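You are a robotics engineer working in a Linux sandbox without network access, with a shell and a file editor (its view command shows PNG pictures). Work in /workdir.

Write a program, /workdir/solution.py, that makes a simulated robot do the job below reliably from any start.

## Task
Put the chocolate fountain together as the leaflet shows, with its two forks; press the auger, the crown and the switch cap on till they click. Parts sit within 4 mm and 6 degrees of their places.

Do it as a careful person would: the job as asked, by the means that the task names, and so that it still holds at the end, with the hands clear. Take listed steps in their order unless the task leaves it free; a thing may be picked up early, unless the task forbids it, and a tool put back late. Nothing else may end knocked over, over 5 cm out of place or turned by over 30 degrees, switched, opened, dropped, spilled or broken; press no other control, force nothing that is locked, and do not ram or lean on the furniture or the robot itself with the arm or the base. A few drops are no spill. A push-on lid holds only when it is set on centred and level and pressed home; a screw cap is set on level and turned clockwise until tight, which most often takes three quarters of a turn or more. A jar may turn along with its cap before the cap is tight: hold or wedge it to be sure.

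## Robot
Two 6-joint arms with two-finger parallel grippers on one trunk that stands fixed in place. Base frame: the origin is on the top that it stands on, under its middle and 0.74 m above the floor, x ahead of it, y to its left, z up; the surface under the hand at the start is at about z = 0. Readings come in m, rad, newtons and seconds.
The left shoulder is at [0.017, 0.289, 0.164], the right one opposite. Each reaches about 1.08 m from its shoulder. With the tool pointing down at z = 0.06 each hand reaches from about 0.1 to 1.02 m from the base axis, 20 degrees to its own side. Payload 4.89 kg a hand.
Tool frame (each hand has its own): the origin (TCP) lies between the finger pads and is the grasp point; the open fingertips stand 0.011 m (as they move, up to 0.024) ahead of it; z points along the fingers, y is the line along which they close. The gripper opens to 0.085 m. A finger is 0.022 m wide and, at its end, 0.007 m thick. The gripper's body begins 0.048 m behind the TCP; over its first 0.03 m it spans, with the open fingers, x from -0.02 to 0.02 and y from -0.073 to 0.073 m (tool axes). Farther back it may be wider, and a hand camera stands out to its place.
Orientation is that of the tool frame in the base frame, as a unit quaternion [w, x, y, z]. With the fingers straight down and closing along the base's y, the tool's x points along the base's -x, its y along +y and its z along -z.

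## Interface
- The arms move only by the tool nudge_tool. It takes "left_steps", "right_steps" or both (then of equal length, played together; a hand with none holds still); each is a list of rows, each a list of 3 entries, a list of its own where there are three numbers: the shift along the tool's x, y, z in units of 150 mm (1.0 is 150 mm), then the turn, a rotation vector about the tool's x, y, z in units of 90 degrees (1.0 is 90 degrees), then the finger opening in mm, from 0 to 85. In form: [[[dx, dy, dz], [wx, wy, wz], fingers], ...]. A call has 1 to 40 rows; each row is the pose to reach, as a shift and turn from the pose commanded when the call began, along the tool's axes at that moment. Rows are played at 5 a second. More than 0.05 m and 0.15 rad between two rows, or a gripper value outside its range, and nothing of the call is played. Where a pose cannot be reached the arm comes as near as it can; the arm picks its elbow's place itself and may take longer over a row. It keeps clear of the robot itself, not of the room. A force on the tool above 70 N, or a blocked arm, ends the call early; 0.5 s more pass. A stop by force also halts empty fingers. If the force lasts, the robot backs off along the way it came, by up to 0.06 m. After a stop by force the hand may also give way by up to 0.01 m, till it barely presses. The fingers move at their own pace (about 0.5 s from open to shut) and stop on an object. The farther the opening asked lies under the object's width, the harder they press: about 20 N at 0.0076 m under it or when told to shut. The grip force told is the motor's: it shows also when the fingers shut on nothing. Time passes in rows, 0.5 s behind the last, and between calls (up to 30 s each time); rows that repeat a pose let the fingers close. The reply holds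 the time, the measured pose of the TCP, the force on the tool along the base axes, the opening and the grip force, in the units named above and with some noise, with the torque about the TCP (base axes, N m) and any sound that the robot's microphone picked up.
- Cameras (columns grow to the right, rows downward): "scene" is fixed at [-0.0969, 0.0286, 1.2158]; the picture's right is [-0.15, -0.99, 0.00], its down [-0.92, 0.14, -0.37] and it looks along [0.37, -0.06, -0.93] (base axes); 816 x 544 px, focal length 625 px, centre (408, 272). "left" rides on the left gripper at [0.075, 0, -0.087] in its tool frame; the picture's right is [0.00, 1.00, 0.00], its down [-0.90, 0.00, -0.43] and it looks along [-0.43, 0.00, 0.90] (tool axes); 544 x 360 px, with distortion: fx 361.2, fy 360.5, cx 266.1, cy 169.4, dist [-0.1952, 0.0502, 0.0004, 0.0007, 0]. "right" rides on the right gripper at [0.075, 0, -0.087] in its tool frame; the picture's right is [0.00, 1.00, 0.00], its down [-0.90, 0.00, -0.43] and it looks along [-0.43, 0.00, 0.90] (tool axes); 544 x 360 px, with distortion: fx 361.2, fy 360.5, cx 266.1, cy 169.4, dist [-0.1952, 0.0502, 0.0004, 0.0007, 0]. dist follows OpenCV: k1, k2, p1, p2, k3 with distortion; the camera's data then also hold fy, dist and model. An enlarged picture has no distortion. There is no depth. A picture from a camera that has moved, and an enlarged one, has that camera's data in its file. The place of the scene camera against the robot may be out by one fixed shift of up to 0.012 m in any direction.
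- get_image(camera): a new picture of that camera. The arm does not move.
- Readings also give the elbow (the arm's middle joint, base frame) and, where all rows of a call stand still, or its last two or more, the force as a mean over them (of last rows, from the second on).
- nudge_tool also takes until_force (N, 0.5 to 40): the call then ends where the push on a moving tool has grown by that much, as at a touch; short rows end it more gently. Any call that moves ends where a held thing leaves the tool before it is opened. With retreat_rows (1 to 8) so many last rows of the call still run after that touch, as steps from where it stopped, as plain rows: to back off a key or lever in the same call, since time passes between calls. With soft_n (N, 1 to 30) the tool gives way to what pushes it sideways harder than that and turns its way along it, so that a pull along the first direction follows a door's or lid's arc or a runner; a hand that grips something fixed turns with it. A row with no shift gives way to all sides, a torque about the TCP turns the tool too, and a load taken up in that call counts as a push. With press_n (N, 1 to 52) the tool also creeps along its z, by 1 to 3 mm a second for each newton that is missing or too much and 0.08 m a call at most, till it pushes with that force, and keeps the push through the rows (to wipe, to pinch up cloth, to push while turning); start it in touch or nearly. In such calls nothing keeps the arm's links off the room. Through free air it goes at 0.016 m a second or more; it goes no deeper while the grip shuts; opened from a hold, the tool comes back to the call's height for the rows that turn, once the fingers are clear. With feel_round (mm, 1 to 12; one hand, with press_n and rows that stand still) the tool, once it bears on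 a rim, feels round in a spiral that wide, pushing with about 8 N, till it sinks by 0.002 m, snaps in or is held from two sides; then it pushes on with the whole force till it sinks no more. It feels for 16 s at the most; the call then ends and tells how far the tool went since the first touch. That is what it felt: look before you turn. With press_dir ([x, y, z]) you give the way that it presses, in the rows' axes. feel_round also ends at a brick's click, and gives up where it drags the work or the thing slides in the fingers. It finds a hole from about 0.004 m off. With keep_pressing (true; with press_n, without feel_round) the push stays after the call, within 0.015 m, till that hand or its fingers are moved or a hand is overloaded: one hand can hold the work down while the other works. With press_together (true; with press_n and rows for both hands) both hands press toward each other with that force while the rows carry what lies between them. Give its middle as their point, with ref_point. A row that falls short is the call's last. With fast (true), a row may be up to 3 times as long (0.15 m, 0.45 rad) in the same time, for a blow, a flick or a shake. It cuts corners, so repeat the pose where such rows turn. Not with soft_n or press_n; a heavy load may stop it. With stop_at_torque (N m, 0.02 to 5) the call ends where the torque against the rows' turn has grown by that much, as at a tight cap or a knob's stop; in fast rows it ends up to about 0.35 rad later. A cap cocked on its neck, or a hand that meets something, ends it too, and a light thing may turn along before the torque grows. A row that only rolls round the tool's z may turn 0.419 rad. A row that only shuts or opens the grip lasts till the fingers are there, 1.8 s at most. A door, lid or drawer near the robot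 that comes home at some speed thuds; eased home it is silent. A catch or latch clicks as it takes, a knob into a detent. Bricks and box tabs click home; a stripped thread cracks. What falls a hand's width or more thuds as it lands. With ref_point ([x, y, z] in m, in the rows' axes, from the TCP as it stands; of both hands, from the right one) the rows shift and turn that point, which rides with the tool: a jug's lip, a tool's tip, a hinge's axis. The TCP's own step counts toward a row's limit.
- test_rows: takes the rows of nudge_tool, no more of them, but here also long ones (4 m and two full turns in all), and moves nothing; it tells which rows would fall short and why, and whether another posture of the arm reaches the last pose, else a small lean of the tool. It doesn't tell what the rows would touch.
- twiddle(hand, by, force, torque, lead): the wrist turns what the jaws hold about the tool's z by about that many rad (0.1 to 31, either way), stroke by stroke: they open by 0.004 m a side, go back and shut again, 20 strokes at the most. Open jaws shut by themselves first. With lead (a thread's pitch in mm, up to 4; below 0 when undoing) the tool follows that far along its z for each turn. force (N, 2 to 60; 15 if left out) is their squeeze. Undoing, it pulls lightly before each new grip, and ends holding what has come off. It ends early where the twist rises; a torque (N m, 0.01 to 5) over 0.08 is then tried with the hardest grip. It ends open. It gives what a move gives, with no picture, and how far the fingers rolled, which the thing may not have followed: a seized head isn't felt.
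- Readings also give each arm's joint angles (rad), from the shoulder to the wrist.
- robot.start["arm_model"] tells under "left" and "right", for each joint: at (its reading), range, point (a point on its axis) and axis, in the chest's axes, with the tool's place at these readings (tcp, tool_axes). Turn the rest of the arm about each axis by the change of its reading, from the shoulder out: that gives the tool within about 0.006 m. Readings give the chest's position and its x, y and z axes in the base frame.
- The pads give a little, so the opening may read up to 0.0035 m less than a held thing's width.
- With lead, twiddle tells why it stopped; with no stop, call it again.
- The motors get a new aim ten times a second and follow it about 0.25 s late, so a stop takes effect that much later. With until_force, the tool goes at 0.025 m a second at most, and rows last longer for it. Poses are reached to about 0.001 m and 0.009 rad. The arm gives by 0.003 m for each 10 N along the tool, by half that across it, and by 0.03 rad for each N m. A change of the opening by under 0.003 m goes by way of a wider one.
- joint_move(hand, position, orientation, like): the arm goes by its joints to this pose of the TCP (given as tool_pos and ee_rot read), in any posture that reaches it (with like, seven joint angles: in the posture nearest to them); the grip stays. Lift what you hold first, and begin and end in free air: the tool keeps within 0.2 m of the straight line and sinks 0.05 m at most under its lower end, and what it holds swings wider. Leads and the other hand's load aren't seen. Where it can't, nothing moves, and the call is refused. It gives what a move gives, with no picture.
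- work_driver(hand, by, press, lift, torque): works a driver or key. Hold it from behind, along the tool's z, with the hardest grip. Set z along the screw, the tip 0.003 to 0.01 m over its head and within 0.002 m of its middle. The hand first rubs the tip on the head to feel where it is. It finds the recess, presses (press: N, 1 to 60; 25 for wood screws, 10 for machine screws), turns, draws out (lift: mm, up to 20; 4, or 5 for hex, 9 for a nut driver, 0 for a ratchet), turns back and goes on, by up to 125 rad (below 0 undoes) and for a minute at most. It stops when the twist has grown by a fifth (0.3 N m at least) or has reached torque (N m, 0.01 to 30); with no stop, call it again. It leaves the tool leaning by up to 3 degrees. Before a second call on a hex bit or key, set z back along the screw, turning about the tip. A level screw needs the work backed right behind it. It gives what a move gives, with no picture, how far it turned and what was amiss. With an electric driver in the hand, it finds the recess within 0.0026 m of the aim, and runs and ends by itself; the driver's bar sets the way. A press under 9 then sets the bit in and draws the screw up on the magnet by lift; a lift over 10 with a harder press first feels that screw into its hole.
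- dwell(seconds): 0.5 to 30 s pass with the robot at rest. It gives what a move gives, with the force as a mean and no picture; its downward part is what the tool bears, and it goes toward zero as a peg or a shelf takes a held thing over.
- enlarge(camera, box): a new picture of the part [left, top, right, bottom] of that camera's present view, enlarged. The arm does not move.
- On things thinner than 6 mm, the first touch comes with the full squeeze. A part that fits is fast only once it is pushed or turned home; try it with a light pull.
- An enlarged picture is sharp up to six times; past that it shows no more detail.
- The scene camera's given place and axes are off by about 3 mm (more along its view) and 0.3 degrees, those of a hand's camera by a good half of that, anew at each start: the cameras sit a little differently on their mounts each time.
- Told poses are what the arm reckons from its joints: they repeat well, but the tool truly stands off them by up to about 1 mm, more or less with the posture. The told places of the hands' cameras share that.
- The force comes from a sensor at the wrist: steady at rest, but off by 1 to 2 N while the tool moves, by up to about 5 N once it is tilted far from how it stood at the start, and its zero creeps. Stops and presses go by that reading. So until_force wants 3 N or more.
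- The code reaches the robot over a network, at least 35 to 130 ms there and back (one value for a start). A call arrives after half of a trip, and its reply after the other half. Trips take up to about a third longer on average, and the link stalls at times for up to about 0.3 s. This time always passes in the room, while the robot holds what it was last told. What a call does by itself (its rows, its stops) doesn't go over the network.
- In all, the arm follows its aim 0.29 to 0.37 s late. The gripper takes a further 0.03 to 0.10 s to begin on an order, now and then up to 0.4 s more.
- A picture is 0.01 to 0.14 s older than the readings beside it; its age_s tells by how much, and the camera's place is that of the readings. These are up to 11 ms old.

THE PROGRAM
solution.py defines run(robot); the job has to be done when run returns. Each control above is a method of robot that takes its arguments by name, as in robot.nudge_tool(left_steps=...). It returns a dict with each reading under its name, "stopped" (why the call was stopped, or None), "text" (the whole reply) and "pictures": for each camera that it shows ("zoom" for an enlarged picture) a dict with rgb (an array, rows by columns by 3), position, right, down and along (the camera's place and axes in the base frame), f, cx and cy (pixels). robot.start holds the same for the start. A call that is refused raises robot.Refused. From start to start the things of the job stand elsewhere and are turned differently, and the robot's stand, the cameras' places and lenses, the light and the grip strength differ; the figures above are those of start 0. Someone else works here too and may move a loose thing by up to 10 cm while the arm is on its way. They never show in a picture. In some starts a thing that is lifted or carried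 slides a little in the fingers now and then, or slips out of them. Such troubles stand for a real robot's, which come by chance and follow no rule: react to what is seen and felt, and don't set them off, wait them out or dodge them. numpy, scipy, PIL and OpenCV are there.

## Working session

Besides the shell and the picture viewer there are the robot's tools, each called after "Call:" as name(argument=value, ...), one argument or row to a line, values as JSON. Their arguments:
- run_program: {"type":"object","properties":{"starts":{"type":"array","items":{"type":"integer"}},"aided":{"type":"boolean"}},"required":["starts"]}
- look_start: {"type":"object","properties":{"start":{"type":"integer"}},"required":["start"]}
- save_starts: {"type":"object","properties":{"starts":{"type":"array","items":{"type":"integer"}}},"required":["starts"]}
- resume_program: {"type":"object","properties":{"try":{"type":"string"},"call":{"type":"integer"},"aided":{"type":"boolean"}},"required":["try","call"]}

Start 0 reads:
time_s: 0.0
left_tool_pos: [0.5486, 0.1179, 0.3249]
left_ee_rot: [0.0, 0.0, 1.0, 0.0]
left_force: [0.0, 0.0, 0.0]
left_ft_torque: [0.0, 0.0, 0.0]
left_opening: 0.0851
left_grasp_force: 0.0
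left_joint angles: [0.319, 0.159, 0.0, 1.456, 1.614, 1.571, 0.319]
left_elbow: [0.1209, 0.392, 0.584]
right_tool_pos: [0.5967, -0.5246, 0.3346]
right_ee_rot: [0.0, 0.0, 1.0, 0.0]
right_force: [0.0, 0.0, 0.0]
right_ft_torque: [0.0, 0.0, 0.0]
right_opening: 0.0851
right_grasp_force: 0.0
right_joint angles: [-0.44, 0.089, 0.0, 1.51, 1.599, 1.571, -0.442]
right_elbow: [0.097, -0.43, 0.587]
chest position: [-0.0001, -0.0, 0.164]
chest axes: [[1.0, 0.0004, 0.0], [-0.0004, 1.0, 0.0], [0.0, 0.0, 1.0]]
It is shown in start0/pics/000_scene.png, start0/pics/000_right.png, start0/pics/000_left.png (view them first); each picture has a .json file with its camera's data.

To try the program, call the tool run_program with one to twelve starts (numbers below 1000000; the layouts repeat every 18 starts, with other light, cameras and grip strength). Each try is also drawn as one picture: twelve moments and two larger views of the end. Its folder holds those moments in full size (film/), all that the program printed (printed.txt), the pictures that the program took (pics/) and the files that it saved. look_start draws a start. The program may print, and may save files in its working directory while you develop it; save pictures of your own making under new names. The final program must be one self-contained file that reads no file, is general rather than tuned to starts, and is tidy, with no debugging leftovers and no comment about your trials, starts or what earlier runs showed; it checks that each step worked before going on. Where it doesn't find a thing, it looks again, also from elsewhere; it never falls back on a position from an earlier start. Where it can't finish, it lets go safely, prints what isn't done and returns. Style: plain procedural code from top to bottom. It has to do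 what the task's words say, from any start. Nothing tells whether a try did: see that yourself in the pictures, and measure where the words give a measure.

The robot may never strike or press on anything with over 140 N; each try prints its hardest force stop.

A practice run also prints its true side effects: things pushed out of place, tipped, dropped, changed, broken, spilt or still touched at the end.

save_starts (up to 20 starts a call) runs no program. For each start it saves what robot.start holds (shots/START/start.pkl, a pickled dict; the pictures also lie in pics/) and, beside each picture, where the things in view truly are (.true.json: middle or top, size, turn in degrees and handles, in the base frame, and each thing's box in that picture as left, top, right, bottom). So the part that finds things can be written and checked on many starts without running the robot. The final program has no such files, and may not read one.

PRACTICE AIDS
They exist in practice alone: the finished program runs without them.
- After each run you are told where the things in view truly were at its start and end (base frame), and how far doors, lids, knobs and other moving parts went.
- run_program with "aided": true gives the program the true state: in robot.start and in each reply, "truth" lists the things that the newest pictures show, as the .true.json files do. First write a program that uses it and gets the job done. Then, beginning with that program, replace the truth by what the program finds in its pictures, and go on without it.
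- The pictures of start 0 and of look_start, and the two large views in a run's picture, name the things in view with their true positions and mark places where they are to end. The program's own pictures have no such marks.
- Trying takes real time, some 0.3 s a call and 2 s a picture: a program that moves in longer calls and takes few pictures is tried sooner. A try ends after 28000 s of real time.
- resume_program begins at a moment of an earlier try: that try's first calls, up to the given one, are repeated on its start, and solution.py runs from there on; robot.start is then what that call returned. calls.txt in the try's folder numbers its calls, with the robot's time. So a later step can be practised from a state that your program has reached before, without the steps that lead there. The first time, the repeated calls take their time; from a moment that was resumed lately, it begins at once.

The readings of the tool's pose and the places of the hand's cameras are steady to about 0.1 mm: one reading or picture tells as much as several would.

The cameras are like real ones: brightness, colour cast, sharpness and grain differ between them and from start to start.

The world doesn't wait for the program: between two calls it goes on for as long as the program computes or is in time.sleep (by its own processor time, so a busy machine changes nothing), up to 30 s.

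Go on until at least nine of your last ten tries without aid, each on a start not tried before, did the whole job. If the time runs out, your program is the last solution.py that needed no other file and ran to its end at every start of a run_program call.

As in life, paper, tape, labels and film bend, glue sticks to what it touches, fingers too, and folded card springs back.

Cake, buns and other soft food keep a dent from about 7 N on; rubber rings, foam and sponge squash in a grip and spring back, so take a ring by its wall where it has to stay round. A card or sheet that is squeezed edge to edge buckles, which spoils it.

```bash
cd /workdir; ls -laR . | head -50; nproc; free -g; python3 -V; python3 -c "import cv2, numpy, scipy; print(cv2.__version__, numpy.__version__, scipy.__version__)"; pip list 2>/dev/null
```

```text
.:
total 16
drwxr-xr-x  4 agent agent 4096 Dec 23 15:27 .
drwxr-xr-x 22 root  root  4096 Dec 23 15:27 ..
drwxr-xr-x  2 agent agent 4096 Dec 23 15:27 pics
drwxr-xr-x  3 agent agent 4096 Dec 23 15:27 start0

./pics:
total 8
drwxr-xr-x 2 agent agent 4096 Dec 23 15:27 .
drwxr-xr-x 4 agent agent 4096 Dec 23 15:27 ..

./start0:
total 12
drwxr-xr-x 3 agent agent 4096 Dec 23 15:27 .
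drwxr-xr-x 4 agent agent 4096 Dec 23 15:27 ..
drwxr-xr-x 2 agent agent 4096 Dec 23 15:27 pics

./start0/pics:
total 1180
drwxr-xr-x 2 agent agent   4096 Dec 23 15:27 .
drwxr-xr-x 3 agent agent   4096 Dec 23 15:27 ..
-rw-r--r-- 1 agent agent    272 Jan  1  1970 000_left.json
-rw-r--r-- 1 agent agent 300951 Jan  1  1970 000_left.png
-rw-r--r-- 1 agent agent    274 Jan  1  1970 000_right.json
-rw-r--r-- 1 agent agent 213867 Jan  1  1970 000_right.png
-rw-r--r-- 1 agent agent    199 Jan  1  1970 000_scene.json
-rw-r--r-- 1 agent agent 666343 Jan  1  1970 000_scene.png
2
               total        used        free      shared  buff/cache   available
Mem:               3           0           3           0           0           3
Swap:              0           0           0
Python 3.13.15
4.12.0 2.3.5 1.16.1
```

View /workdir/start0/pics/000_scene.png

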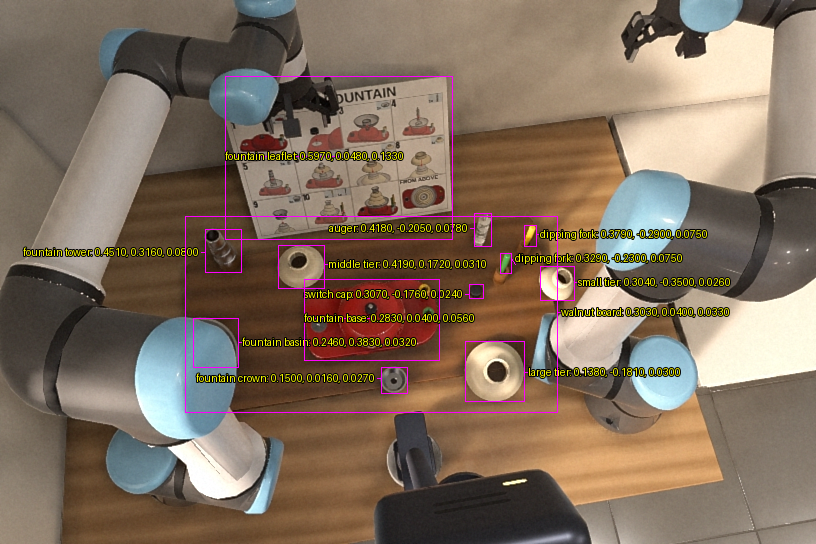

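View /workdir/start0/pics/000_left.png

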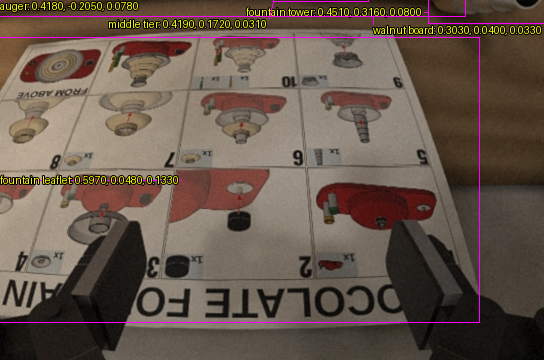

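View /workdir/start0/pics/000_right.png

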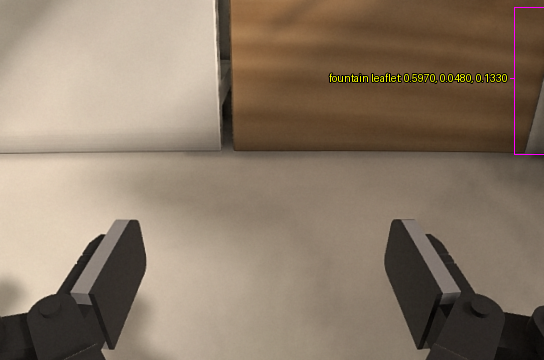

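Call:
save_starts(
  starts=[0,1,2,3,4,5,6,7,8,9,10,11,12,13,14,15,16,17],
)

```text
shots/0: start.pkl, pics/000_scene.true.json, pics/000_right.true.json, pics/000_left.true.json
shots/1: start.pkl, pics/000_scene.true.json, pics/000_right.true.json, pics/000_left.true.json
shots/2: start.pkl, pics/000_scene.true.json, pics/000_right.true.json, pics/000_left.true.json
shots/3: start.pkl, pics/000_scene.true.json, pics/000_right.true.json, pics/000_left.true.json
shots/4: start.pkl, pics/000_scene.true.json, pics/000_right.true.json, pics/000_left.true.json
shots/5: start.pkl, pics/000_scene.true.json, pics/000_right.true.json, pics/000_left.true.json
shots/6: start.pkl, pics/000_scene.true.json, pics/000_right.true.json, pics/000_left.true.json
shots/7: start.pkl, pics/000_scene.true.json, pics/000_right.true.json, pics/000_left.true.json
shots/8: start.pkl, pics/000_scene.true.json, pics/000_right.true.json, pics/000_left.true.json
shots/9: start.pkl, pics/000_scene.true.json, pics/000_right.true.json, pics/000_left.true.json
shots/10: start.pkl, pics/000_scene.true.json, pics/000_right.true.json, pics/000_left.true.json
shots/11: start.pkl, pics/000_scene.true.json, pics/000_right.true.json, pics/000_left.true.json
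shots/12: start.pkl, pics/000_scene.true.json, pics/000_right.true.json, pics/000_left.true.json
shots/13: start.pkl, pics/000_scene.true.json, pics/000_right.true.json, pics/000_left.true.json
shots/14: start.pkl, pics/000_scene.true.json, pics/000_right.true.json, pics/000_left.true.json
shots/15: start.pkl, pics/000_scene.true.json, pics/000_right.true.json, pics/000_left.true.json
shots/16: start.pkl, pics/000_scene.true.json, pics/000_right.true.json, pics/000_left.true.json
shots/17: start.pkl, pics/000_scene.true.json, pics/000_right.true.json, pics/000_left.true.json
```

```bash
cd /workdir; cat start0/pics/*.json; ls -R shots | head -40
```

```text
{"position": [0.4743, 0.118, 0.4122], "right": [0.0006, 1.0, 0.0007], "down": [0.9022, -0.0008, 0.4313], "along": [0.4313, 0.0004, -0.9022], "f": 361.2, "cx": 266.1, "cy": 169.4, "fy": 360.5, "dist": [-0.1952, 0.0502, 0.0004, 0.0007, 0], "model": "radial", "age_s": 0.033}{"position": [0.5216, -0.5241, 0.4223], "right": [0.0003, 1.0, 0.0006], "down": [0.9023, -0.0005, 0.4311], "along": [0.4311, 0.0004, -0.9023], "f": 361.2, "cx": 266.1, "cy": 169.4, "fy": 360.5, "dist": [-0.1952, 0.0502, 0.0004, 0.0007, 0], "model": "radial", "age_s": 0.028}{"position": [-0.0969, 0.0286, 1.2158], "right": [-0.1513, -0.9885, 0.0], "down": [-0.918, 0.1405, -0.3708], "along": [0.3665, -0.0561, -0.9287], "f": 624.7, "cx": 408.0, "cy": 272.0, "age_s": 0.037}shots:
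0
1
10
11
12
13
14
15
16
17
2
3
4
5
6
7
8
9

shots/0:
pics
start.pkl

shots/0/pics:
000_left.json
000_left.png
000_left.true.json
000_right.json
000_right.png
000_right.true.json
000_scene.json
000_scene.png
000_scene.true.json

shots/1:
pics
start.pkl

shots/1/pics:
```

```bash
cd /workdir; cat shots/0/pics/000_scene.true.json; echo; python3 -c "
import pickle
d=pickle.load(open('shots/0/start.pkl','rb'))
for k,v in d.items():
    if k=='pictures':
        for c,p in v.items(): print(c,{a:(b if a!='rgb' else b.shape) for a,b in p.items()})
    else: print(k,repr(v))
"
```

```text
{"time_s": 0.0, "things": [{"name": "fountain basin", "centre": [0.246, 0.383, 0.032], "size": [0.163, 0.163, 0.034], "yaw": 72.0, "tilt": 0, "foot_top_z": [0.015, 0.049], "box": [193, 318, 238, 367]}, {"name": "fountain tower", "centre": [0.451, 0.316, 0.08], "size": [0.045, 0.045, 0.13], "yaw": -111.0, "tilt": 0, "foot_top_z": [0.015, 0.145], "box": [205, 229, 241, 272]}, {"name": "large tier", "centre": [0.138, -0.181, 0.03], "size": [0.117, 0.115, 0.032], "yaw": -101.0, "tilt": 14, "foot_top_z": [-0.002, 0.062], "box": [465, 341, 524, 401]}, {"name": "middle tier", "centre": [0.419, 0.172, 0.031], "size": [0.097, 0.095, 0.032], "yaw": -87.0, "tilt": 0, "foot_top_z": [0.015, 0.047], "box": [278, 245, 324, 288]}, {"name": "small tier", "centre": [0.304, -0.35, 0.026], "size": [0.077, 0.075, 0.032], "yaw": 58.0, "tilt": 16, "foot_top_z": [-0.004, 0.056], "box": [540, 266, 574, 300]}, {"name": "dipping fork", "centre": [0.329, -0.23, 0.075], "size": [0.012, 0.012, 0.12], "yaw": -90.0, "tilt": 1, "foot_top_z": [0.015, 0.135], "box": [500, 253, 511, 273]}, {"name": "dipping fork", "centre": [0.379, -0.29, 0.075], "size": [0.012, 0.012, 0.12], "yaw": -90.0, "tilt": 1, "foot_top_z": [0.015, 0.135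], "box": [524, 225, 536, 246]}, {"name": "auger", "centre": [0.418, -0.205, 0.078], "size": [0.023, 0.022, 0.125], "yaw": -90.0, "tilt": 0, "foot_top_z": [0.015, 0.14], "box": [474, 213, 491, 246]}, {"name": "fountain crown", "centre": [0.15, 0.016, 0.027], "size": [0.051, 0.051, 0.023], "yaw": -169.0, "tilt": 0, "foot_top_z": [0.015, 0.038], "box": [381, 367, 407, 393]}, {"name": "switch cap", "centre": [0.307, -0.176, 0.024], "size": [0.026, 0.026, 0.017], "yaw": -10.0, "tilt": 0, "foot_top_z": [0.015, 0.032], "box": [469, 284, 483, 298]}, {"name": "fountain leaflet", "centre": [0.597, 0.048, 0.133], "size": [0.42, 0.193, 0.265], "yaw": -89.0, "tilt": 0, "foot_top_z": [0.0, 0.265], "box": [225, 76, 452, 239]}, {"name": "fountain base", "centre": [0.283, 0.04, 0.056], "size": [0.264, 0.14, 0.081], "yaw": -90.0, "tilt": 0, "foot_top_z": [0.015, 0.096], "box": [304, 279, 439, 360]}, {"name": "walnut board", "centre": [0.303, 0.04, 0.033], "size": [0.74, 0.32, 0.065], "yaw": -90.0, "tilt": 0, "foot_top_z": [0.0, 0.065], "box": [185, 216, 557, 412]}]}
stopped None
text 'time_s: 0.0\nleft_tool_pos: [0.5486, 0.1179, 0.3249]\nleft_ee_rot: [0.0, 0.0, 1.0, 0.0]\nleft_force: [0.0, 0.0, 0.0]\nleft_ft_torque: [0.0, 0.0, 0.0]\nleft_opening: 0.0851\nleft_grasp_force: 0.0\nleft_joint angles: [0.319, 0.159, 0.0, 1.456, 1.614, 1.571, 0.319]\nleft_elbow: [0.1209, 0.392, 0.584]\nright_tool_pos: [0.5967, -0.5246, 0.3346]\nright_ee_rot: [0.0, 0.0, 1.0, 0.0]\nright_force: [0.0, 0.0, 0.0]\nright_ft_torque: [0.0, 0.0, 0.0]\nright_opening: 0.0851\nright_grasp_force: 0.0\nright_joint angles: [-0.44, 0.089, 0.0, 1.51, 1.599, 1.571, -0.442]\nright_elbow: [0.097, -0.43, 0.587]\nchest position: [-0.0001, -0.0, 0.164]\nchest axes: [[1.0, 0.0004, 0.0], [-0.0004, 1.0, 0.0], [0.0, 0.0, 1.0]]'
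time_s 0.0
left_tool_pos [0.5486, 0.1179, 0.3249]
left_ee_rot [0.0, 0.0, 1.0, 0.0]
left_force [0.0, 0.0, 0.0]
left_ft_torque [0.0, 0.0, 0.0]
left_opening 0.0851
left_grasp_force 0.0
left_joint angles [0.319, 0.159, 0.0, 1.456, 1.614, 1.571, 0.319]
left_elbow [0.1209, 0.392, 0.584]
right_tool_pos [0.5967, -0.5246, 0.3346]
right_ee_rot [0.0, 0.0, 1.0, 0.0]
right_force [0.0, 0.0, 0.0]
right_ft_torque [0.0, 0.0, 0.0]
right_opening 0.0851
right_grasp_force 0.0
right_joint angles [-0.44, 0.089, 0.0, 1.51, 1.599, 1.571, -0.442]
right_elbow [0.097, -0.43, 0.587]
chest position [-0.0001, -0.0, 0.164]
chest axes [[1.0, 0.0004, 0.0], [-0.0004, 1.0, 0.0], [0.0, 0.0, 1.0]]
scene {'position': array([-0.0969,  0.0286,  1.2158]), 'right': array([-0.1513, -0.9885,  0.    ]), 'down': array([-0.918 ,  0.1405, -0.3708]), 'along': array([ 0.3665, -0.0561, -0.9287]), 'f': 624.7, 'cx': 408.0, 'cy': 272.0, 'age_s': 0.037, 'rgb': (544, 816, 3)}
right {'position': array([ 0.5216, -0.5241,  0.4223]), 'right': array([3.e-04, 1.e+00, 6.e-04]), 'down': array([ 9.023e-01, -5.000e-04,  4.311e-01]), 'along': array([ 4.311e-01,  4.000e-04, -9.023e-01]), 'f': 361.2, 'cx': 266.1, 'cy': 169.4, 'fy': 360.5, 'dist': array([-0.1952,  0.0502,  0.0004,  0.0007,  0.    ]), 'model': 'radial', 'age_s': 0.028, 'rgb': (360, 544, 3)}
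left {'position': array([0.4743, 0.118 , 0.4122]), 'right': array([6.e-04, 1.e+00, 7.e-04]), 'down': array([ 9.022e-01, -8.000e-04,  4.313e-01]), 'along': array([ 4.313e-01,  4.000e-04, -9.022e-01]), 'f': 361.2, 'cx': 266.1, 'cy': 169.4, 'fy': 360.5, 'dist': array([-0.1952,  0.0502,  0.0004,  0.0007,  0.    ]), 'model': 'radial', 'age_s': 0.033, 'rgb': (360, 544, 3)}
arm_model {'left': {'at': [0.31905, 0.15882, 0.0, 1.45491, 1.61443, 1.57097, 0.3194], 'range': [[-2.96706, 2.96706], [-1.65806, 1.95477], [0.0, 0.0], [0.03491, 2.86234], [-1.15192, 4.76475], [-2.96706, 2.96706], [-3.05433, 3.05433]], 'point': [[0.06, 0.42, 0.0], [0.0167, 0.289, 0.0], [0.0167, 0.289, 0.0], [0.1216, 0.3923, 0.4197], [0.4935, 0.2694, 0.4028], [0.4537, 0.1488, 0.4028], [0.5487, 0.1174, 0.3029]], 'axis': [[0.0, 0.0, -1.0], [0.3137, 0.9495, 0.0], [0.0, 0.0, 0.0], [0.3137, 0.9495, 0.0], [-0.3137, -0.9495, 0.0], [0.9495, -0.3137, 0.0006], [-0.0006, 0.0001, 1.0]], 'slides': [False, False, False, False, False, False, False], 'tcp': [0.5488, 0.1174, 0.1608], 'tool_axes': [[-1.0, -0.0003, -0.0006], [-0.0003, 1.0, -0.0001], [0.0006, -0.0001, -1.0]]}, 'right': {'at': [-0.4407, 0.08901, 0.0, 1.50971, 1.59925, 1.57062, -0.44104], 'range': [[-2.96706, 2.96706], [-1.65806, 1.95477], [0.0, 0.0], [0.03491, 2.86234], [-1.15192, 4.76475], [-2.96706, 2.96706], [-3.05433, 3.05433]], 'point': [[0.06, -0.42, 0.0], [0.1189, -0.2952, 0.0], [0.1189, -0.2952, 0.0], [0.0971, -0.4298, 0.4234], [0.4515, -0.5969, 0.4125], [0.5057, -0.482, 0.4125], [0.5962, -0.5247, 0.3125]], 'axis': [[0.0, 0.0, 1.0], [0.4265, 0.9045, 0.0], [0.0, 0.0, 0.0], [0.4265, 0.9045, 0.0], [-0.4265, -0.9045, 0.0], [-0.9045, 0.4265, -0.0006], [0.0006, -0.0001, -1.0]], 'slides': [False, False, False, False, False, False, False], 'tcp': [0.5963, -0.5247,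 0.1705], 'tool_axes': [[-1.0, -0.0003, -0.0006], [-0.0003, 1.0, -0.0001], [0.0006, -0.0001, -1.0]]}}
```

```bash
cd /workdir; mkdir -p tmp; python3 -c "
import cv2, numpy as np
for g in range(3):
    ims=[cv2.imread(f'shots/{i}/pics/000_scene.png') for i in range(6*g,6*g+6)]
    for i,im in enumerate(ims): cv2.putText(im,str(6*g+i),(10,30),0,1,(0,255,0),2)
    cv2.imwrite(f'tmp/m{g}.png',np.vstack([np.hstack(ims[0:2]),np.hstack(ims[2:4]),np.hstack(ims[4:6])]))
"
```

```text
(no output)
```

View /workdir/tmp/m0.png

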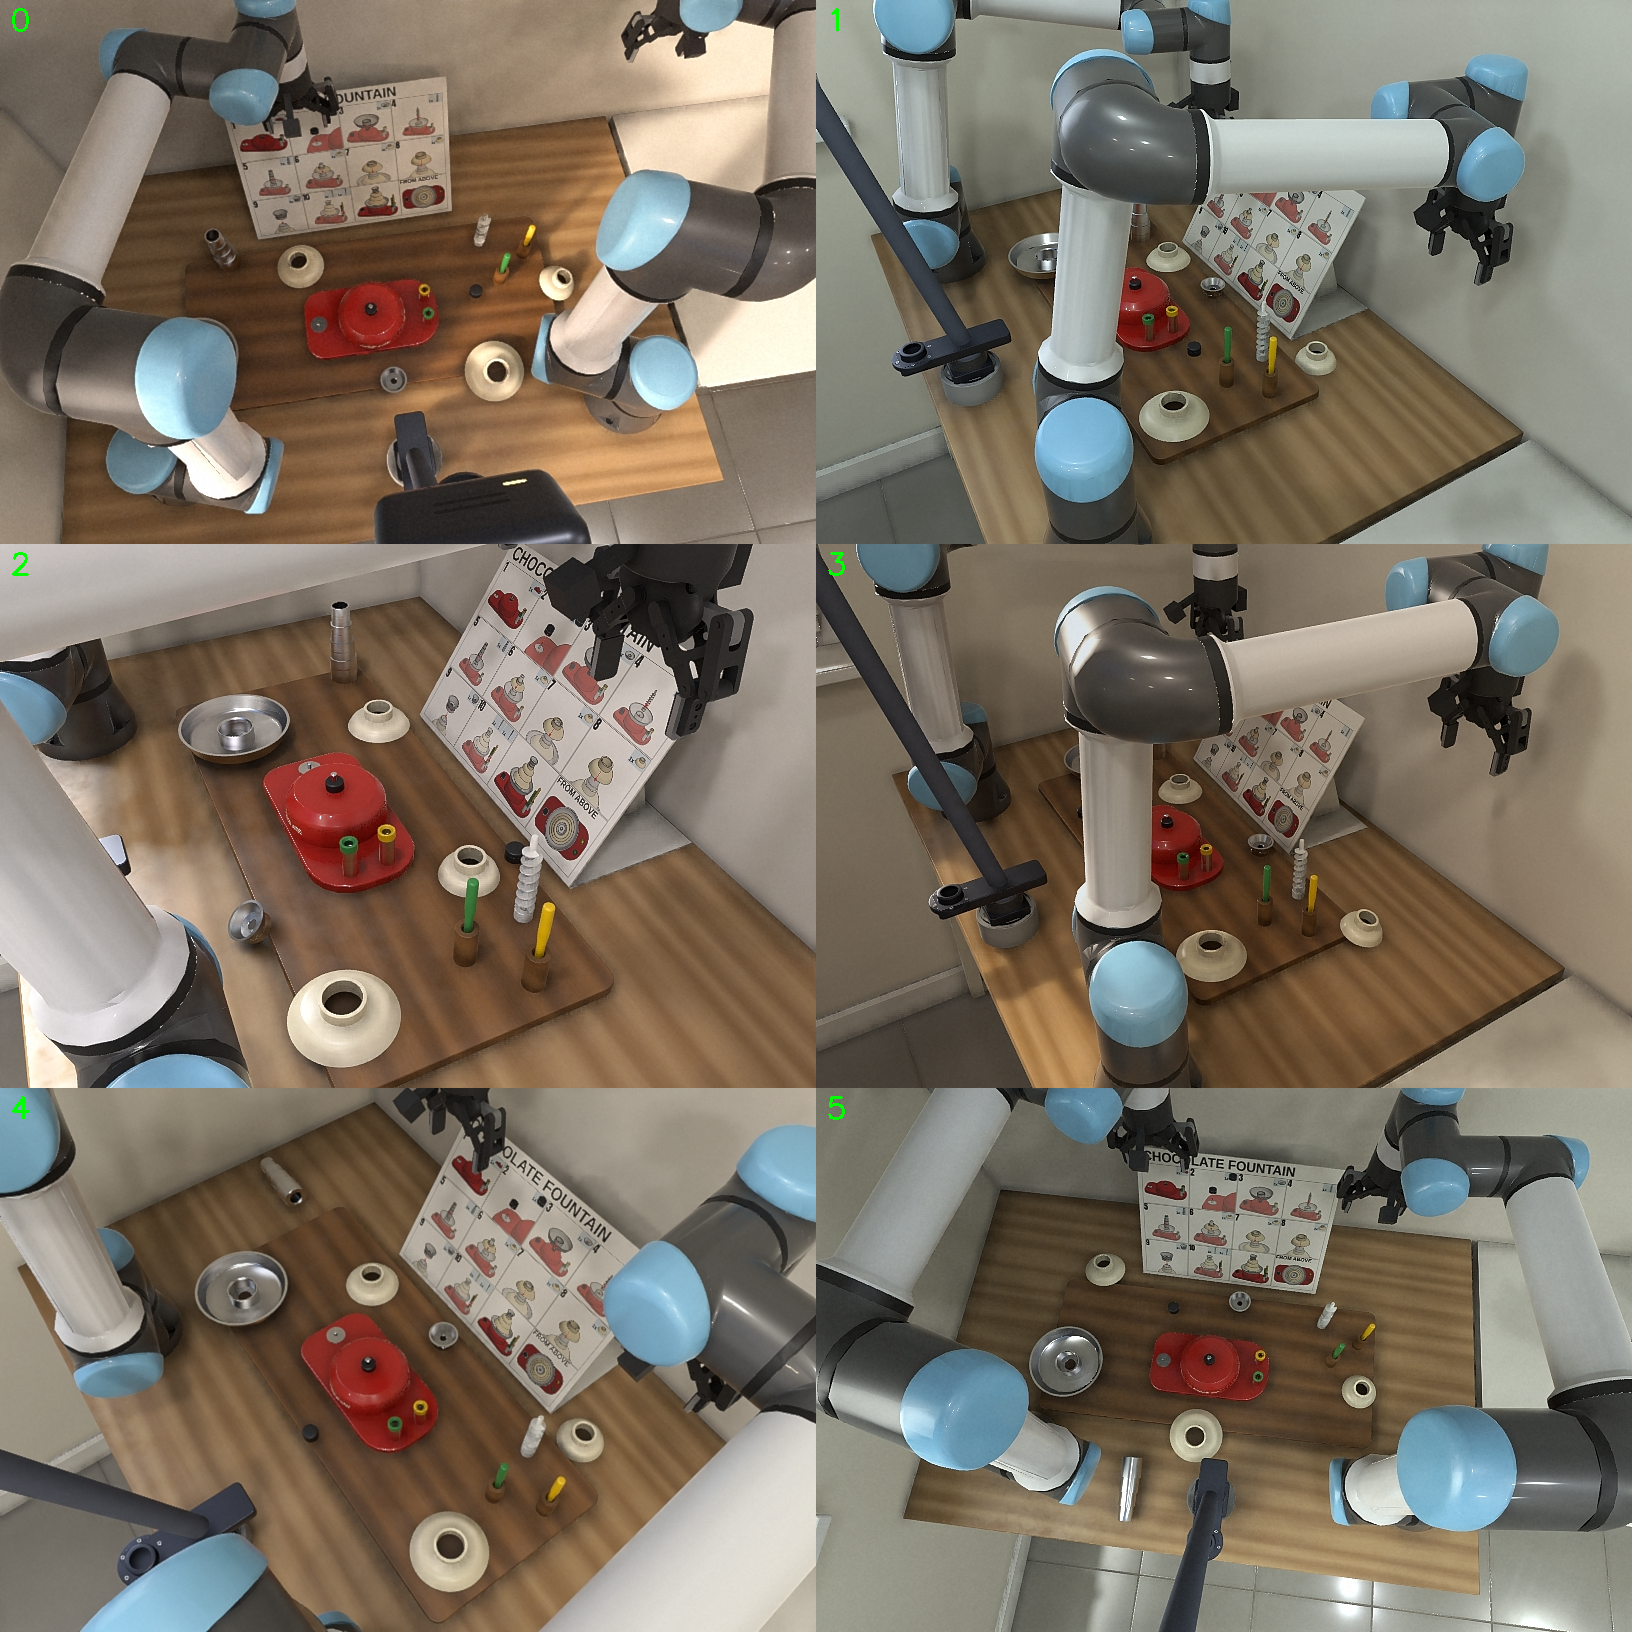

